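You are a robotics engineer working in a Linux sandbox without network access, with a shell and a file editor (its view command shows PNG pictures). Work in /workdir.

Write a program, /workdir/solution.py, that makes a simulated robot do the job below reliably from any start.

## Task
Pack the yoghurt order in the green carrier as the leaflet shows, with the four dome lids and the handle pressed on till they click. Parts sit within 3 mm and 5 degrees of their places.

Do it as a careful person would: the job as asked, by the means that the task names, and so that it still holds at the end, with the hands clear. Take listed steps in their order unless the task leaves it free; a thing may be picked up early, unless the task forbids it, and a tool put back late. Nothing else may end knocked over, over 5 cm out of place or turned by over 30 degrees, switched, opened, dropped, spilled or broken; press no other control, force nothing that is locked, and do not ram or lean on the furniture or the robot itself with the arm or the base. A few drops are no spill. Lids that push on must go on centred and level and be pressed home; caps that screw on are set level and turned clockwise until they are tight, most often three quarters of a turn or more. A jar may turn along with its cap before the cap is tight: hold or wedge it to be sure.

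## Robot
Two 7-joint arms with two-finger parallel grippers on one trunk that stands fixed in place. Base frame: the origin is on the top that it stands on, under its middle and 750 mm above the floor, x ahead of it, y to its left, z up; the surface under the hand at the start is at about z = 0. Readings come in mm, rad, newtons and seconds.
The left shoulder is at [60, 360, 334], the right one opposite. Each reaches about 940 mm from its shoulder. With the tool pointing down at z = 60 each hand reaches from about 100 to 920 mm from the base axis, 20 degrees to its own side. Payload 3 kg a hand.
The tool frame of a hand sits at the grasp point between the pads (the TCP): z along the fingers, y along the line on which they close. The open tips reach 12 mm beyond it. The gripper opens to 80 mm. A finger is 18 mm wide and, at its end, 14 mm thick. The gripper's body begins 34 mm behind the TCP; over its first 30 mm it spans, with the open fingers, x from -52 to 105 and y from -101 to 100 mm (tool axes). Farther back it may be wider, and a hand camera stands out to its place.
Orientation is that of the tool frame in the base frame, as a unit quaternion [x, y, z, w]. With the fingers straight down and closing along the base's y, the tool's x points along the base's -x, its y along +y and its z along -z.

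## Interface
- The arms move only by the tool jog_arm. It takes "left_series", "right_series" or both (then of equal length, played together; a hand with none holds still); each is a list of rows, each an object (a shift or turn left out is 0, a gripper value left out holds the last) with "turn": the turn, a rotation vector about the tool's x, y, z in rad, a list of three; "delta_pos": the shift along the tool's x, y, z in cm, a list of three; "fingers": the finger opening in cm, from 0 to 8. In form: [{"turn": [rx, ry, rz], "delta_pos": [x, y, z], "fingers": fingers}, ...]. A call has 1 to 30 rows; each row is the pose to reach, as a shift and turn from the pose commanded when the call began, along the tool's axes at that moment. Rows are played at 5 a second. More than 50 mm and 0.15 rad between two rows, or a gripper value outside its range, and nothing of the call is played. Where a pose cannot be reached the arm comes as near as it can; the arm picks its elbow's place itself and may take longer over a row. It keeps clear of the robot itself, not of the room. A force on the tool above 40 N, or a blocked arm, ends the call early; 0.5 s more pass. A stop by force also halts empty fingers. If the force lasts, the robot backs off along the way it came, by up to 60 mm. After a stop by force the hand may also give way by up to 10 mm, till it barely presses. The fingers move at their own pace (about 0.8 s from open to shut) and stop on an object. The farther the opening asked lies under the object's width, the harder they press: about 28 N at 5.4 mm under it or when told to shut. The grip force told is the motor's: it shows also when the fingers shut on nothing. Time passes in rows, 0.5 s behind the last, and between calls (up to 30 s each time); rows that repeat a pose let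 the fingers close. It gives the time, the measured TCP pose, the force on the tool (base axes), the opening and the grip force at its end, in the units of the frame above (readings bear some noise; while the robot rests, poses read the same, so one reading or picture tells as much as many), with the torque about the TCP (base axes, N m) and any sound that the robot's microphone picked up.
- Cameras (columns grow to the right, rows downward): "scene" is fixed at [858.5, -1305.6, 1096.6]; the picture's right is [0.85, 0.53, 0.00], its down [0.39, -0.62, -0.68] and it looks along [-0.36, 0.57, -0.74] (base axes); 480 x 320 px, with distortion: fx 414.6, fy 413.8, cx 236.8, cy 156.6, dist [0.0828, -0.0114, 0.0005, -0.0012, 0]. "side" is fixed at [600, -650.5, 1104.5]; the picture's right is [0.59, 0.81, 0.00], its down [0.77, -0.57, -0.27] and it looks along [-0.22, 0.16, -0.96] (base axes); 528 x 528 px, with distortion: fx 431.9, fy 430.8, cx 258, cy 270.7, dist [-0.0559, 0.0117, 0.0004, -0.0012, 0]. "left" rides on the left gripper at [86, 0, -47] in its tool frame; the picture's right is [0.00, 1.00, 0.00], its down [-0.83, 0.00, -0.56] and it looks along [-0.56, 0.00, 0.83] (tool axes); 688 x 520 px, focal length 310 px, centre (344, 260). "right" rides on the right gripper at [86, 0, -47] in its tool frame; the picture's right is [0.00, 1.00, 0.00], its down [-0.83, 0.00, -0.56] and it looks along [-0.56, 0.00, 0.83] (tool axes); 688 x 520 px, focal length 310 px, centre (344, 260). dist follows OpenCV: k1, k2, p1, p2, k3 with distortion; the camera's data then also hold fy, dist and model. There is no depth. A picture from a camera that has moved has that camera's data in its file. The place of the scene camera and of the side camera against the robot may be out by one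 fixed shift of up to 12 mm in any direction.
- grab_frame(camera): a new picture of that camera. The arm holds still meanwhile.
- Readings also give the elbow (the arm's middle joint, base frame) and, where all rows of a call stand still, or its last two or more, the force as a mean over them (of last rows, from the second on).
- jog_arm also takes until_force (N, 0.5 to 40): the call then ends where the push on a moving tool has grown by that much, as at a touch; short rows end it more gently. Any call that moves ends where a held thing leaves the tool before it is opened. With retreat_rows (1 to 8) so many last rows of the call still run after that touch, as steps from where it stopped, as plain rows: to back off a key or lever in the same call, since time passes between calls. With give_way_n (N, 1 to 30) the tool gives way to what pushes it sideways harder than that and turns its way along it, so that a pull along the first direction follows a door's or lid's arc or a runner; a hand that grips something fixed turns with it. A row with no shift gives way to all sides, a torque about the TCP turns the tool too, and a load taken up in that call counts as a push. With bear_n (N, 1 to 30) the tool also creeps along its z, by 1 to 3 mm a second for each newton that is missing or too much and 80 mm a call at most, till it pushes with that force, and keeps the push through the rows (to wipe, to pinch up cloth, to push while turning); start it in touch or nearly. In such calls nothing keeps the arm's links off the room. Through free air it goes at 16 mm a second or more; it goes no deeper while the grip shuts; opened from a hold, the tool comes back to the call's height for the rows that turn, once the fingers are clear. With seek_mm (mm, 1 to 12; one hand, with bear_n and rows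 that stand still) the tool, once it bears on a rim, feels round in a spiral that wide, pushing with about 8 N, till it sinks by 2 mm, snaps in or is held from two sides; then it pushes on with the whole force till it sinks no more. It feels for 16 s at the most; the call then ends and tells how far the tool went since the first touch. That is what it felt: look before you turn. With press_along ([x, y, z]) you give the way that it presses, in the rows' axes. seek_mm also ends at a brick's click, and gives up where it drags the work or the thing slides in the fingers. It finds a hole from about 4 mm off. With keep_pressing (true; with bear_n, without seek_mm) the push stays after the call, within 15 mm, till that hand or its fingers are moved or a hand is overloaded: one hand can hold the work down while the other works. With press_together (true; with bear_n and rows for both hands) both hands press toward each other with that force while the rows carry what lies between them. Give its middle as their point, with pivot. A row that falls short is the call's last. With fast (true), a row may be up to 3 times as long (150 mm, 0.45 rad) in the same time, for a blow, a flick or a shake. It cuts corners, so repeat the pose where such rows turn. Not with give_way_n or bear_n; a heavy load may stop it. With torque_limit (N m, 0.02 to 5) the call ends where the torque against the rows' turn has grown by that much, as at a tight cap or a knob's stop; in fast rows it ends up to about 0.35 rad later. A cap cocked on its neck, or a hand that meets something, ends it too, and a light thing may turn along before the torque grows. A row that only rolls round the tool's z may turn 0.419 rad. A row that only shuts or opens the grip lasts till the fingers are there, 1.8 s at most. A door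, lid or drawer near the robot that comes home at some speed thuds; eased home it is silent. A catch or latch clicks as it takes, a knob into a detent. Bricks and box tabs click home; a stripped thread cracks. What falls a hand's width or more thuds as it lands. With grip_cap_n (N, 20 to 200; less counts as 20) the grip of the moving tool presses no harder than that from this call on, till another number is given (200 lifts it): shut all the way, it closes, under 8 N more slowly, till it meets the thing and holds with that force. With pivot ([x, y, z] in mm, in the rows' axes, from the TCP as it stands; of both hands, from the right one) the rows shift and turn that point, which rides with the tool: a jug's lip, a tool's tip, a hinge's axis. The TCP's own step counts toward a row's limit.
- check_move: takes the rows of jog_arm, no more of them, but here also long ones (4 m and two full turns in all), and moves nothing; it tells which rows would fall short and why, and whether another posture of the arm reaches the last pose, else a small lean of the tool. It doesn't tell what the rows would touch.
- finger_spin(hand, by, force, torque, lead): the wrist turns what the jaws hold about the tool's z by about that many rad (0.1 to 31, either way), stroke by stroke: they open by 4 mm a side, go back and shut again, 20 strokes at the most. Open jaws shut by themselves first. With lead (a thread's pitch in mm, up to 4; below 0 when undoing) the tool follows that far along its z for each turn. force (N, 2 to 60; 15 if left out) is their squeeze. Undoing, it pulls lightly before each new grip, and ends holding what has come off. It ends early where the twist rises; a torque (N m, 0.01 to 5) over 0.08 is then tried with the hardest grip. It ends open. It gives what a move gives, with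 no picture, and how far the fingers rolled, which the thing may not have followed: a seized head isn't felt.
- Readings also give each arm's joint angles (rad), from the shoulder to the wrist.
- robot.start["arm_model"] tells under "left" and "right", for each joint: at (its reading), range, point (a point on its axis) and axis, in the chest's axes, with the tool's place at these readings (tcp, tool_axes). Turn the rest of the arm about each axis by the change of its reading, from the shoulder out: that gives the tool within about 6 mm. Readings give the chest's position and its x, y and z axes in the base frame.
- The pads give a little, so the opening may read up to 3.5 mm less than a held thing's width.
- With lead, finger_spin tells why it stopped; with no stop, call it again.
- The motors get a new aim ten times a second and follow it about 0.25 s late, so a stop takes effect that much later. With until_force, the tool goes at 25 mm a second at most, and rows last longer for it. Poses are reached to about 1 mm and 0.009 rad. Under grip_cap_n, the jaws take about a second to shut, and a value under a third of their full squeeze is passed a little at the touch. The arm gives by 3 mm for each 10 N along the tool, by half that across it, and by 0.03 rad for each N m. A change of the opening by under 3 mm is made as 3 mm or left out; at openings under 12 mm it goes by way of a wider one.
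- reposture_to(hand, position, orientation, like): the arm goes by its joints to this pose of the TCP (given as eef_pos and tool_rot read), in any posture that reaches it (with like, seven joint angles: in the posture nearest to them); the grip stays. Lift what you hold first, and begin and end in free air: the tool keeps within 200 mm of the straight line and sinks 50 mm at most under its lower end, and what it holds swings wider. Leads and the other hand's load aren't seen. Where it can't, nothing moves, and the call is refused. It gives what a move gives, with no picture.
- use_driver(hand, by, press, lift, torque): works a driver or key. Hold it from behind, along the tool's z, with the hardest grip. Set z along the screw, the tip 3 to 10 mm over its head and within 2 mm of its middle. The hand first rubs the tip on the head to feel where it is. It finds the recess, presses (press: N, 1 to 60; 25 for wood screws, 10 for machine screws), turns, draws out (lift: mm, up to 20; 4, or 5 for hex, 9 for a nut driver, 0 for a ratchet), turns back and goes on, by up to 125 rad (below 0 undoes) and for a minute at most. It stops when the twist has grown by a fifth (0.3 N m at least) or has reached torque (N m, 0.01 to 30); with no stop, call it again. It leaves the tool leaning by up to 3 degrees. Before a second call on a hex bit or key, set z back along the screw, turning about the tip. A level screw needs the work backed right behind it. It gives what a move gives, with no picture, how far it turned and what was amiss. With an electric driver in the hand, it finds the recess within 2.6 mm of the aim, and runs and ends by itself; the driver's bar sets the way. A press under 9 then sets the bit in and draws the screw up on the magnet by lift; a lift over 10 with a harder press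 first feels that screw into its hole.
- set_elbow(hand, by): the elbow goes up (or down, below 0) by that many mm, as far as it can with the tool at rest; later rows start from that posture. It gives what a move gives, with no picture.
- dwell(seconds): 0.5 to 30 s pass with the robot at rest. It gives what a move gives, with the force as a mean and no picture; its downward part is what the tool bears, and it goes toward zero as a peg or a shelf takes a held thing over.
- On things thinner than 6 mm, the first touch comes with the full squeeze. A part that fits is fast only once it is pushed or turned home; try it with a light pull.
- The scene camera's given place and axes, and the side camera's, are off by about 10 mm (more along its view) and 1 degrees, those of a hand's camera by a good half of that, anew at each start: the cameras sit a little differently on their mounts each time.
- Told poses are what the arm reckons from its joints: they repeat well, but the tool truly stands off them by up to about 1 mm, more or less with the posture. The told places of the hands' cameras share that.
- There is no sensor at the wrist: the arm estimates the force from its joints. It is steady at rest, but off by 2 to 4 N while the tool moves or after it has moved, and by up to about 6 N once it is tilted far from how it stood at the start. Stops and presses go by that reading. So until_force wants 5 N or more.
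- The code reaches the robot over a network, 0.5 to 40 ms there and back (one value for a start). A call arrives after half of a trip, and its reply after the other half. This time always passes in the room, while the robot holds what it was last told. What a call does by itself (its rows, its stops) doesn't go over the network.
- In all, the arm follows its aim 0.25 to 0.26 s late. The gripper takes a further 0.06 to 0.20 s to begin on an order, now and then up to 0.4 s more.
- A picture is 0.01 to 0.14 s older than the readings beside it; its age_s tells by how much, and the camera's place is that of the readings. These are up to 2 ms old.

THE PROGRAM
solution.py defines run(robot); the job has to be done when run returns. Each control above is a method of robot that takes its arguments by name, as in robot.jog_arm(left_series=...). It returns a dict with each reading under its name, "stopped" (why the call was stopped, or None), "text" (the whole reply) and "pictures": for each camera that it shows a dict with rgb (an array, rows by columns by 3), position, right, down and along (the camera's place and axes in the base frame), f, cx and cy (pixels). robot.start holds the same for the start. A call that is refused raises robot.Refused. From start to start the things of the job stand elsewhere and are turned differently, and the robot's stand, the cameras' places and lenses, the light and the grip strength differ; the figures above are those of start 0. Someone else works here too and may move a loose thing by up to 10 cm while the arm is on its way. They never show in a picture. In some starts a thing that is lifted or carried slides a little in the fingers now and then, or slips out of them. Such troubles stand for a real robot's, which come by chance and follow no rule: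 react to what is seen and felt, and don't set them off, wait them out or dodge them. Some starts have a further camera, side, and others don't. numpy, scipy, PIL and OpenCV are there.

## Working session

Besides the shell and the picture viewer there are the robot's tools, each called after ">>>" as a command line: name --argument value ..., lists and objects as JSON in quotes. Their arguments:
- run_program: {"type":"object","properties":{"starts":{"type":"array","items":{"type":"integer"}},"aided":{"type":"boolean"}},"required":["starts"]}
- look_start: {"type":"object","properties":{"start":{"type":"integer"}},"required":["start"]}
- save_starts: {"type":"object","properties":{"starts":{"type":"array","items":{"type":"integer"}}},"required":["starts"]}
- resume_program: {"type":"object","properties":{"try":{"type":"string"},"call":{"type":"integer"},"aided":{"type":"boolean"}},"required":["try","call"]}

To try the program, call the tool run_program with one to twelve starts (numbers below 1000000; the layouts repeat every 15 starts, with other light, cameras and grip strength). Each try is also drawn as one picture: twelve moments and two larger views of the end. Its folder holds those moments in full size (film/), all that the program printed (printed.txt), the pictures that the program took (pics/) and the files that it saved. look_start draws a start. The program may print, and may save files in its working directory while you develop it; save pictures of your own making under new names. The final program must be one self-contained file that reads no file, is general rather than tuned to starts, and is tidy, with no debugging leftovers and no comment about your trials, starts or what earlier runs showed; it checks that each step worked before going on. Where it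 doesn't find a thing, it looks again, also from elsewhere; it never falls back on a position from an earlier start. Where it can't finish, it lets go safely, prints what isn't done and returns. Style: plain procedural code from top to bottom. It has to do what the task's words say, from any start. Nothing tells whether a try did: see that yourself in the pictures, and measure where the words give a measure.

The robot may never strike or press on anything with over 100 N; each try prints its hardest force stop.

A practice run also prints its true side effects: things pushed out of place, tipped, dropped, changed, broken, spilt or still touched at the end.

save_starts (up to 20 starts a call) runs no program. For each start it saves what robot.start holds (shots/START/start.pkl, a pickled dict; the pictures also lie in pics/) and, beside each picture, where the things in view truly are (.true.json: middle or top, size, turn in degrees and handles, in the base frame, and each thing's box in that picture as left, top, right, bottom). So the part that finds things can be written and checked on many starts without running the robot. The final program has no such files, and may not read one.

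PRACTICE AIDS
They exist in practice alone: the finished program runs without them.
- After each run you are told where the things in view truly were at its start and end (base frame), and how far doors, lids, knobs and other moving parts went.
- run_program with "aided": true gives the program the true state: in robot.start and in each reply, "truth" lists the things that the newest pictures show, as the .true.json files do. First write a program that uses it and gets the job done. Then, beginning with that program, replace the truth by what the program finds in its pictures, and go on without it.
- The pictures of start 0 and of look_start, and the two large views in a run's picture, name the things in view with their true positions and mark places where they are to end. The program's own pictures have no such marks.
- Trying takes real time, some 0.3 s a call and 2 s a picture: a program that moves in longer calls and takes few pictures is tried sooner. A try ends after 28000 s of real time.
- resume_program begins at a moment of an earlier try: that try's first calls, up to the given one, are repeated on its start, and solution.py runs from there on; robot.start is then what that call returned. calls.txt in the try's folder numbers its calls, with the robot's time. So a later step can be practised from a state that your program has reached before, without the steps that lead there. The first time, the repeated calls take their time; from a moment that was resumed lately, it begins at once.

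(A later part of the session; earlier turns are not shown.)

```bash
cd /workdir; cat src/j_do.py src/k_job.py; cat dev/wrap.py dev/lg.sh dev/off.py dev/t27.py
```

```text
# ---------------------------------------------------------------- taking and placing a part

TOUCH = 8
PRESS = {"lid": 22, "handle": 32}
LID_GAP = 56  # a lid goes oval in a firm grip
NUDGES = (0, 0, 2.5, -2.5, 5, -5)


def holds(world):
    if world["held"] is None or world["reading"]["right_finger_force"] < 1.5:
        return False
    width = world["grip"]["width"]
    return max(width - 7, 0.25 * width) < finger_gap(world) < width + 6


def let_go(world, gap, height):
    set_fingers(world, gap)
    world["held"] = None
    glide(world, raised(world["aim"], height), 15, until_force=20)
    refresh_obstacles(world)


def see_held(world, view):
    """Measures how the part sits in the fingers."""
    part, bare = world["held"], [dict(view, held=[])]
    part["pose"] = view["tool"] @ world["in_hand"]
    before = scored(world, part, bare, [])
    seen = fit(world, part, bare, [2, 0.4, 2, 0.7, 3, 0.7], view["tool"][:3, :3], [])
    trace("held", before["score"], seen["score"], seen["points"], *turned(np.linalg.inv(view["tool"]) @ seen["pose"], world["in_hand"], part), finger_gap(world), world["reading"]["right_finger_force"], truth(world, seen))
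    if seen["points"] > 20 and seen["score"] > max(0.3, before["score"] + 0.12 * (part["kind"] in PLATES)):
        part["pose"], world["in_hand"] = seen["pose"], np.linalg.inv(view["tool"]) @ seen["pose"]


def pick(world, plan):
    """Takes a part and lifts it, and tells whether it is in the hand."""
    part, grip = plan["part"], plan["grip"]
    part["pose"] = plan["tool"] @ np.linalg.inv(grip["pose"])
    set_fingers(world, grip["opening"])
    if not travel(world, plan["joints"]):
        return False
    for height in (32, 0):
        view = look(world)
        if part.get("racked"):
            follow(world, "rack", [view])
        seen = fit(world, part, [view], small_spread(part))
        trace("see", seen["score"], seen["points"], centre(seen) - centre(part), tilt(seen["pose"]), truth(world, seen))
        if not is_there(world, seen, [view], 0.6):
            let_go(world, grip["opening"], 5 if height else PICK_HOVER - 32)
            return False
        part.update(seen)
        target = raised(part["pose"] @ grip["pose"], height)
        glide(world, target, 8, until_force=TOUCH + 2)
        if norm(between(world["aim"], target)[0]) > 4:
            let_go(world, grip["opening"], 40)
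            return False
    set_fingers(world, LID_GAP if part["kind"] == "lid" else 0)
    world.update(held=part, grip=grip, in_hand=np.linalg.inv(world["aim"]) @ part["pose"])
    trace("gripped", finger_gap(world), world["reading"]["right_finger_force"])
    if not holds(world):
        let_go(world, grip["opening"], PICK_HOVER)
        return False
    part["racked"] = False
    refresh_obstacles(world)
    glide(world, raised(world["aim"], PICK_HOVER), 12)
    trace("lifted", finger_gap(world), world["reading"]["right_finger_force"])
    if holds(world):
        see_held(world, look(world))
    return holds(world)


def bring(world, goals):
    """Carries the held part till it hovers over a goal, and gives the plan for setting it there."""
    for attempt in range(4):
        plan = plan_place(world, world["held"], dict(world["grip"], pose=np.linalg.inv(world["in_hand"])), goals, 40)
        trace("bring", plan and (round(plan["cost"], 1), plan["drop"], plan["joints"]))
        if plan and travel(world, plan["joints"]) and holds(world):
            return plan
        if plan is None or not holds(world):
            break
        world["doubt"] += 2
    return None


def aim_at_seat(world, seat, view):
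    """Where the view puts a seat: in the carrier, or on what is packed below it."""
    pose = seat_pose(world, seat)
    below = [thing for thing in world["things"] if "seat" in thing and thing["seat"][:2] == seat[:2]]
    if below:
        top = max(below, key=lambda thing: thing["seat"][Z])
        seen = fit(world, top, [view], [1, 1, 0.5, 0, 0, 0])
        trace("below", seen["score"], seen["points"], centre(seen) - centre(top), (top["pose"] - pose)[:2, 3])
        if seen["score"] > 0.3 and seen["points"] > 25:
            top["pose"] = seen["pose"]
        pose[:2, 3] = top["pose"][:2, 3]
    return pose


def line_up(world, plan, height):
    """Looks at the held part and its seat, and moves it to a height over the seat.

    Gives the tool's pose for the part to be home; None if the part or the carrier is gone.
    """
    view = look(world)
    if not holds(world):
        return None
    see_held(world, view)
    if not follow(world, "carrier", [view]):
        return None
    stance = np.linalg.inv(plan["goal"]["poses"][0]) @ plan["pose"]
    target = aim_at_seat(world, plan["goal"]["seat"], view) @ stance @ np.linalg.inv(world["in_hand"])
    glide(world, shift(z=height) @ target, 8, until_force=TOUCH + 2)
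    return target


def insert(world, plan):
    """Puts the held part into its seat, and tells whether it went home."""
    kind = world["held"]["kind"]
    entry = SEAT_DEPTH[kind] - plan["drop"] + 6
    if line_up(world, plan, entry) is None:
        return False
    for nudge in NUDGES if kind in PLATES else (0, 0, 0):
        target = line_up(world, plan, entry)
        if target is None:
            return False
        if nudge:
            target = shift(*nudge * np.cross(target[:3, Y], [0, 0, 1])) @ target
            glide(world, shift(z=entry) @ target, 8)
        clicks = world["clicks"]
        glide(world, shift(z=3 * (kind in PRESS)) @ target, 2.5, until_force=TOUCH)
        short = tool_pose(world)[Z, 3] - target[Z, 3]
        trace("inserted", short, world["reading"]["right_contact_force"], finger_gap(world))
        if kind in PRESS and short < 12 and world["clicks"] == clicks:
            glide(world, shift(z=-PRESS[kind] / 2) @ target, 1, until_force=PRESS[kind])
            trace("pressed", tool_pose(world)[Z, 3] - target[Z, 3], world["reading"]["right_contact_force"], finger_gap(world))
        if world["clicks"] > clicks or (kind not in PRESS and short < 3.5):
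            world["held"]["pose"] = shift(z=-plan["drop"]) @ target @ world["in_hand"]
            return True
        glide(world, shift(z=entry + 4) @ target, 6)
    return False


def sits_in(world, part, seat):
    off = between(seat_pose(world, seat), part["pose"])[0]
    return norm(off[:2]) < 3 and abs(off[Z]) < 3 and tilt(part["pose"]) < 5


def confirm(world, part, seat):
    """Looks whether a part that was let go sits in its seat, and if so counts it as packed."""
    for second_look in (False, True):
        views = look_around(world, centre(part), 3) if second_look else [look(world)]
        if views and follow(world, "carrier", views):
            seen = fit(world, part, views, small_spread(part))
            trace("confirm", seen["score"], seen["points"], between(seat_pose(world, seat), seen["pose"])[0], tilt(seen["pose"]), truth(world, seen))
            if is_there(world, seen, views) and sits_in(world, seen, seat):
                part["seat"], part["pose"][:2, 3] = seat, seen["pose"][:2, 3]
                return True
    return False


def set_aside(world, goals):
    """Leaves the held part on the mat, and tells whether that was done."""
    part = world["held"]
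    plan = bring(world, goals)
    if plan is None:
        return False
    see_held(world, look(world))
    target = plan["pose"] @ np.linalg.inv(world["in_hand"])
    glide(world, shift(z=8) @ target, 8, until_force=TOUCH + 2)
    glide(world, shift(z=-1) @ target, 1.5, until_force=TOUCH - 2)
    part["pose"] = tool_pose(world) @ world["in_hand"]
    trace("set aside", centre(part), tilt(part["pose"]))
    let_go(world, world["grip"]["opening"], PICK_HOVER)
    return True


def seat_held(world, seat):
    """Puts the held part into a seat and lets go, and tells whether it did."""
    kind = world["held"]["kind"]
    for attempt in range(3):
        place = bring(world, [seat_goal(world, kind, seat)])
        if place and insert(world, place):
            let_go(world, world["grip"]["width"] + LOOSE, place["hover"])
            return True
        if not place or not holds(world):
            break
        glide(world, shift(z=PLACE_HOVER) @ world["aim"], 8)
        look_again(world, seat_pose(world, seat)[:3, 3], "carrier")
    return False


def transfer(world, kind, seat):
    """One try at filling a seat. A part that can't go there at once is moved to a better place."""
    plan = plan_next(world, kind, seat)
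    if plan is None:
        trace("no plan", kind)
        parts = [thing for thing in things_of(world, kind) if "seat" not in thing]
        return look_again(world, centre(parts[0]) if parts else seat_pose(world, seat)[:3, 3], kind)
    part = plan["part"]
    trace("PLAN", kind, seat, centre(part), tilt(part["pose"]), "cost", plan["cost"], "lean", np.degrees(np.arctan2(plan["grip"]["pose"][Z, X], -plan["grip"]["pose"][Z, Z])), "w", plan["grip"]["width"], "drop", plan["place"]["drop"], "seat" in plan["place"]["goal"])
    if pick(world, plan):
        if "seat" in plan["place"]["goal"] and seat_held(world, seat) and confirm(world, part, seat):
            return
        if holds(world) and kind in PROFILES:
            set_aside(world, spare_goals(world, part))
    if world["held"]:
        trace("LOST", finger_gap(world), world["reading"]["right_finger_force"], tool_pose(world)[:3, 3])
        part["pose"] = tool_pose(world) @ world["in_hand"]
        let_go(world, world["grip"]["opening"], 20)
        forget(world, part)
    look_again(world, centre(part), kind)


# ---------------------------------------------------------------- the job

# The leaflet's steps: each part's kind and its seat in the carrier's frame.
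STEPS = [
    [("pot", (x, y, 4)) for x, y in POT_POCKETS],
    [("berry" if x * y > 0 else "granola", (x, y, 56.3)) for x, y in POT_POCKETS],
    [("lid", (x, y, 60.5)) for x, y in POT_POCKETS],
    [("honey", (x, y, 12.5)) for x, y in HONEY_POCKETS],
    [("spoon", (x, y, 6)) for x, y in SPOON_SLOTS],
    [("handle", (0, 0, 8))],
]


def open_seats(world, step):
    filled = [thing["seat"] for thing in world["things"] if "seat" in thing]
    return [(kind, seat) for kind, seat in step if seat not in filled]


def pack(world):
    """Goes through the leaflet's steps. Seats near the arm's foot are hardest, so they come first."""
    for step in STEPS:
        for kind, seat in sorted(step, key=lambda item: norm(seat_pose(world, item[1])[:2, 3] - SHOULDER[:2])):
            for attempt in range(7):
                if open_seats(world, [(kind, seat)]) and world["vain_searches"] < 3:
                    world["doubt"] = attempt / 2
                    transfer(world, kind, seat)
        if open_seats(world, step):
            return


def run(robot):
    world = dict(robot=robot, reading=robot.start, clicks=0, doubt=0, vain_searches=0, floor=160, things=[], held=None,
                 random=np.random.default_rng(0))
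    world["aim"] = tool_pose(world)
    refresh_obstacles(world)
    glide(world, shift(z=max(330 - world["aim"][Z, 3], 0)) @ world["aim"])
    if park_left_arm(world) and take_stock(world):
        pack(world)
        look_at(world, centre(things_of(world, "carrier")[0]), 380, 0, 34)
    left = [kind for step in STEPS for kind, _ in open_seats(world, step)]
    print("Not packed: " + ", ".join(left) if left else "The order is packed.")


# ======== dev wrapper
import pickle as _pk, time as _tm, traceback as _tb
_G = dict(world=None, n=0, f=None, minx=999, t0=_tm.time(), truth=[])
_NAME={'pot':'yoghurt pot','berry':'berry tub','granola':'granola tub','honey':'honey portion','lid':'dome lid','spoon':'birch spoon','carrier':'pot carrier'}
np.set_printoptions(precision=1, suppress=True, linewidth=200)
def _fmt(a):
    if isinstance(a,(float,np.floating)): return '%.2f'%a
    return str(a).replace("np.float64","")
def trace(*a):
    w=_G['world']
    _G['f'].write('%6.1f c%d '%(w['reading']['t'] if w else 0,_G.get('calls',0))+' '.join(map(_fmt,a))+'\n');_G['f'].flush()
def turned(a,b,part):
    c=np.r_[0,0,HEIGHTS[part['kind']]/2,1]
    return (a@c-b@c)[:3],np.degrees(Rotation.from_matrix(a[:3,:3]@b[:3,:3].T).as_rotvec())
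def truth(world,t):
    T=[a for a in _G['truth'] or [] if a['name']==_NAME.get(t['kind'])]
    if not T: return ''
    a=min(T,key=lambda a:norm(centre(t)-a['centre']));d=centre(t)-a['centre']
    return 'err %s tilt %s'%(d,a.get('tilt')) if norm(d)<25 else ''
_note=note
def note(world,reply):
    _G['world']=world;_G['calls']=_G.get('calls',0)+1
    want=world['aim'];ok=_note(world,reply)
    _G['minx']=min(_G['minx'],reply['right_elbow'][0])
    if not ok or reply.get('heard'): trace('   !',reply['stopped'] and reply['stopped'][:110],reply.get('heard'),between(want,tool_pose(world))[0],np.array(reply['right_joint angles']) if not reply['stopped'] else '')
    return ok
def grab(world):
    r=world['robot'].grab_frame(camera='right');_G['truth']=r.get('truth');_G['calls']=_G.get('calls',0)+1
    p=r['pictures']['right'];n=_G['n'];_G['n']+=1
    _pk.dump(dict(pic=dict(p,rgb=cv2.imencode('.png',p['rgb'])[1]),gap=finger_gap(world),truth=r.get('truth'),state={k:v for k,v in world.items() if k not in ('robot','reading','cloud','tree','random')},q=world['reading']['right_joint angles'],call=_G['calls']),open('v%03d.pkl'%n,'wb'))
    trace('   view',n)
    return p
_find_way=find_way
def find_way(world,goal,straight):
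    way=_find_way(world,goal,straight)
    if way is None: trace('   NO WAY',np.array(world['reading']['right_joint angles']),goal)
    return way
_run=run
def run(robot):
    _G['f']=open('log.txt','w')
    try: _run(robot)
    except Exception:
        print(_tb.format_exc()[-900:]);trace(_tb.format_exc())
    print('t %.0f real %.0f views %d elbow %.0f'%(_G['world']['reading']['t'],_tm.time()-_G['t0'],_G['n'],_G['minx']))
# lg.sh run start [from to] : log without views
sed -n "${3:-1},${4:-\$}p" /workdir/runs/$(printf %03d $1)_start$2/log.txt | awk '/   view /{v=v" "$NF;next}{if(v!=""){n=split(v,a," ");printf "[v%s%s] ",a[1],(n>1?"-"a[n]:"");v=""};print}' | sed 's/ *stopped in row//; s/(right hand): the force on the tool changed by as much as was asked; the commanded pose now *l*/FORCE/; s/np.float64//g; s/  */ /g; s/\[ /[/g' | cut -c1-${W:-170}
import pickle,time,sys,json,glob
for f in sorted(glob.glob('/workdir/src/[a-y]_*.py')): exec(compile(open(f).read(),f,'exec'))
np.set_printoptions(precision=2,suppress=True,linewidth=200)
cv2.setNumThreads(1)
def load(s):
    D=pickle.load(open('/workdir/data/s%d.pkl'%s,'rb'))
    V=[make_view(v['pic'],v['r']['right_finger_gap']) for v in D['views']]
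    w=dict(mount=CAMERA.copy(),things=[],held=None,random=np.random.default_rng(0))
    T=json.load(open('/workdir/shots/%d/pics/000_scene.true.json'%s))['things']
    return w,V,T
def draw(w,view,things,sc=2,ctr=None,half=None,col=(255,0,0),others=()):
    rgb=(255*(view['rgb']/255.)**0.75).astype('uint8')
    if ctr is None: M=np.array([[sc,0,0],[0,sc,0.]]);size=(int(688*sc),int(520*sc))
    else:
        u=project(w,view,np.array([ctr],float))[0];M=np.array([[sc,0,half*sc-u[0]*sc],[0,sc,half*sc-u[1]*sc]]);size=(int(2*half*sc),)*2
    im=cv2.warpAffine(rgb,M,size,flags=cv2.INTER_CUBIC)
    for t in things:
        P=carried(t['pose'],edges(t['kind'],(np.linalg.inv(t['pose'])@camera_pose(w,view))[:3,3])[0])
        P=P[in_sight(w,dict(view,held=[]),P,[o for o in others if o is not t])]
        if len(P)==0: continue
        for u in project(w,view,P):
            u=M@np.r_[u,1]
            if np.abs(u).max()<5000: cv2.circle(im,(int(round(u[0]*16)),int(round(u[1]*16))),12,col,-1,cv2.LINE_AA,4)
    return im
def sheet(ims,n,f='/workdir/pics/m.png'):
    ims=list(ims)
    while len(ims)%n: ims.append(ims[0]*0)
    cv2.imwrite(f,np.vstack([np.hstack(ims[i:i+n]) for i in range(0,len(ims),n)])[...,::-1])
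def yaw_of(P): return np.degrees(np.arctan2(P[1,0],P[0,0]))
def pk(f):
    d=pickle.load(open(f,'rb'));return make_view(d['pic'],d['r']['right_finger_gap'])
VERB=False
def trace(*a):
    if VERB: print('   ',*a)
NAME={'pot':'yoghurt pot','berry':'berry tub','granola':'granola tub','honey':'honey portion','lid':'dome lid','spoon':'birch spoon','carrier':'pot carrier'}
def report(w,T):
    out=[]
    for kind in COUNTS:
        txt=kind[:3]+':'
        for t in things_of(w,kind):
            tr=min(T,key=lambda a:norm(centre(t)-a['centre']));d=centre(t)-tr['centre']
            txt+=' %.2f'%t.get('score',0)+('(e%.1f z%.1f t%d/%d)'%(norm(d[:2]),d[2],tilt(t['pose']),tr['tilt']) if norm(d)<12 and tr['name']==NAME.get(kind) else '[%d,%d,%.0f t%d]'%(*centre(t),tilt(t['pose'])))
        out.append(txt+' MISSING'*missing(w,kind))
    return out
def rundir(run): return glob.glob('/workdir/runs/%03d_*'%run)[0] if isinstance(run,int) else '/workdir/runs/%03d_start%s'%(int(run.split(':')[0]),run.split(':')[1])
def rv(run,n):
    d=pickle.load(open(rundir(run)+'/v%03d.pkl'%n,'rb'));d['pic']['rgb']=cv2.imdecode(d['pic']['rgb'],1)
    v=make_view(d['pic'],d['gap']);w=dict(d['state'],random=np.random.default_rng(0),doubt=0,reading={'right_joint angles':d['q'],'right_finger_gap':d['gap']})
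    if w['held'] is not None: w['held']['pose']=v['tool']@w.get('in_hand',w.get('grip'));v['held']=[dict(w['held'])]
    return w,v,d['truth']
def turned(*a): return ()
def truth(*a): return ''
exec(open('dev/off.py').read())
ims=[]
for run,n in (('9:1',41),('9:2',41),('9:0',20),('9:5',20)):
    w,_,_=rv(run,n);V=[rv(run,i)[1] for i in range(17)]
    P=np.vstack([triangulated(w,v,o) for i,v in enumerate(V) for o in V[:i][-3:]]);P=P[(P[:,Z]>70)&(P[:,Z]<300)&(np.abs(P[:,X])<400)]
    best=[]
    for yaw in np.radians(np.arange(-40,41)):
        f=turn(Z,yaw)@turn(Y,LEAFLET_SLOPE);L=P@f[:3,Z]
        for l in L:
            on=np.abs(L-l)<3.5
            if on.sum()>len(best): best=P[on];foot=turn(Z,yaw)@shift(L[on].mean()/np.sin(LEAFLET_SLOPE))
    al=best@foot[:3,Y];F=foot@shift(y=np.median(al))@turn(Y,LEAFLET_SLOPE)
    print(run,len(P),len(best),F[:3,3],yaw_of(foot),np.percentile(al-np.median(al),[0,10,90,100]),best[:,Z].max())
    pts=carried(F,grid(np.arange(-250,40.),np.arange(-330,330.),[0])).reshape(290,660,3)
    tot=0;cnt=1e-3
    for v in V[:4]:
        pl=project(w,v,pts);ok=sample(v['free'],pl)[...,None];tot=tot+ok*sample(v['colour'],pl);cnt=cnt+ok
    im=np.clip(tot/cnt*1.5,0,255).astype('uint8');im[250,::10]=255,0,0;im[::10,330]=255,0,0;ims.append(cv2.resize(im,None,fx=1.3,fy=1.3))
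sheet(ims,2)
```

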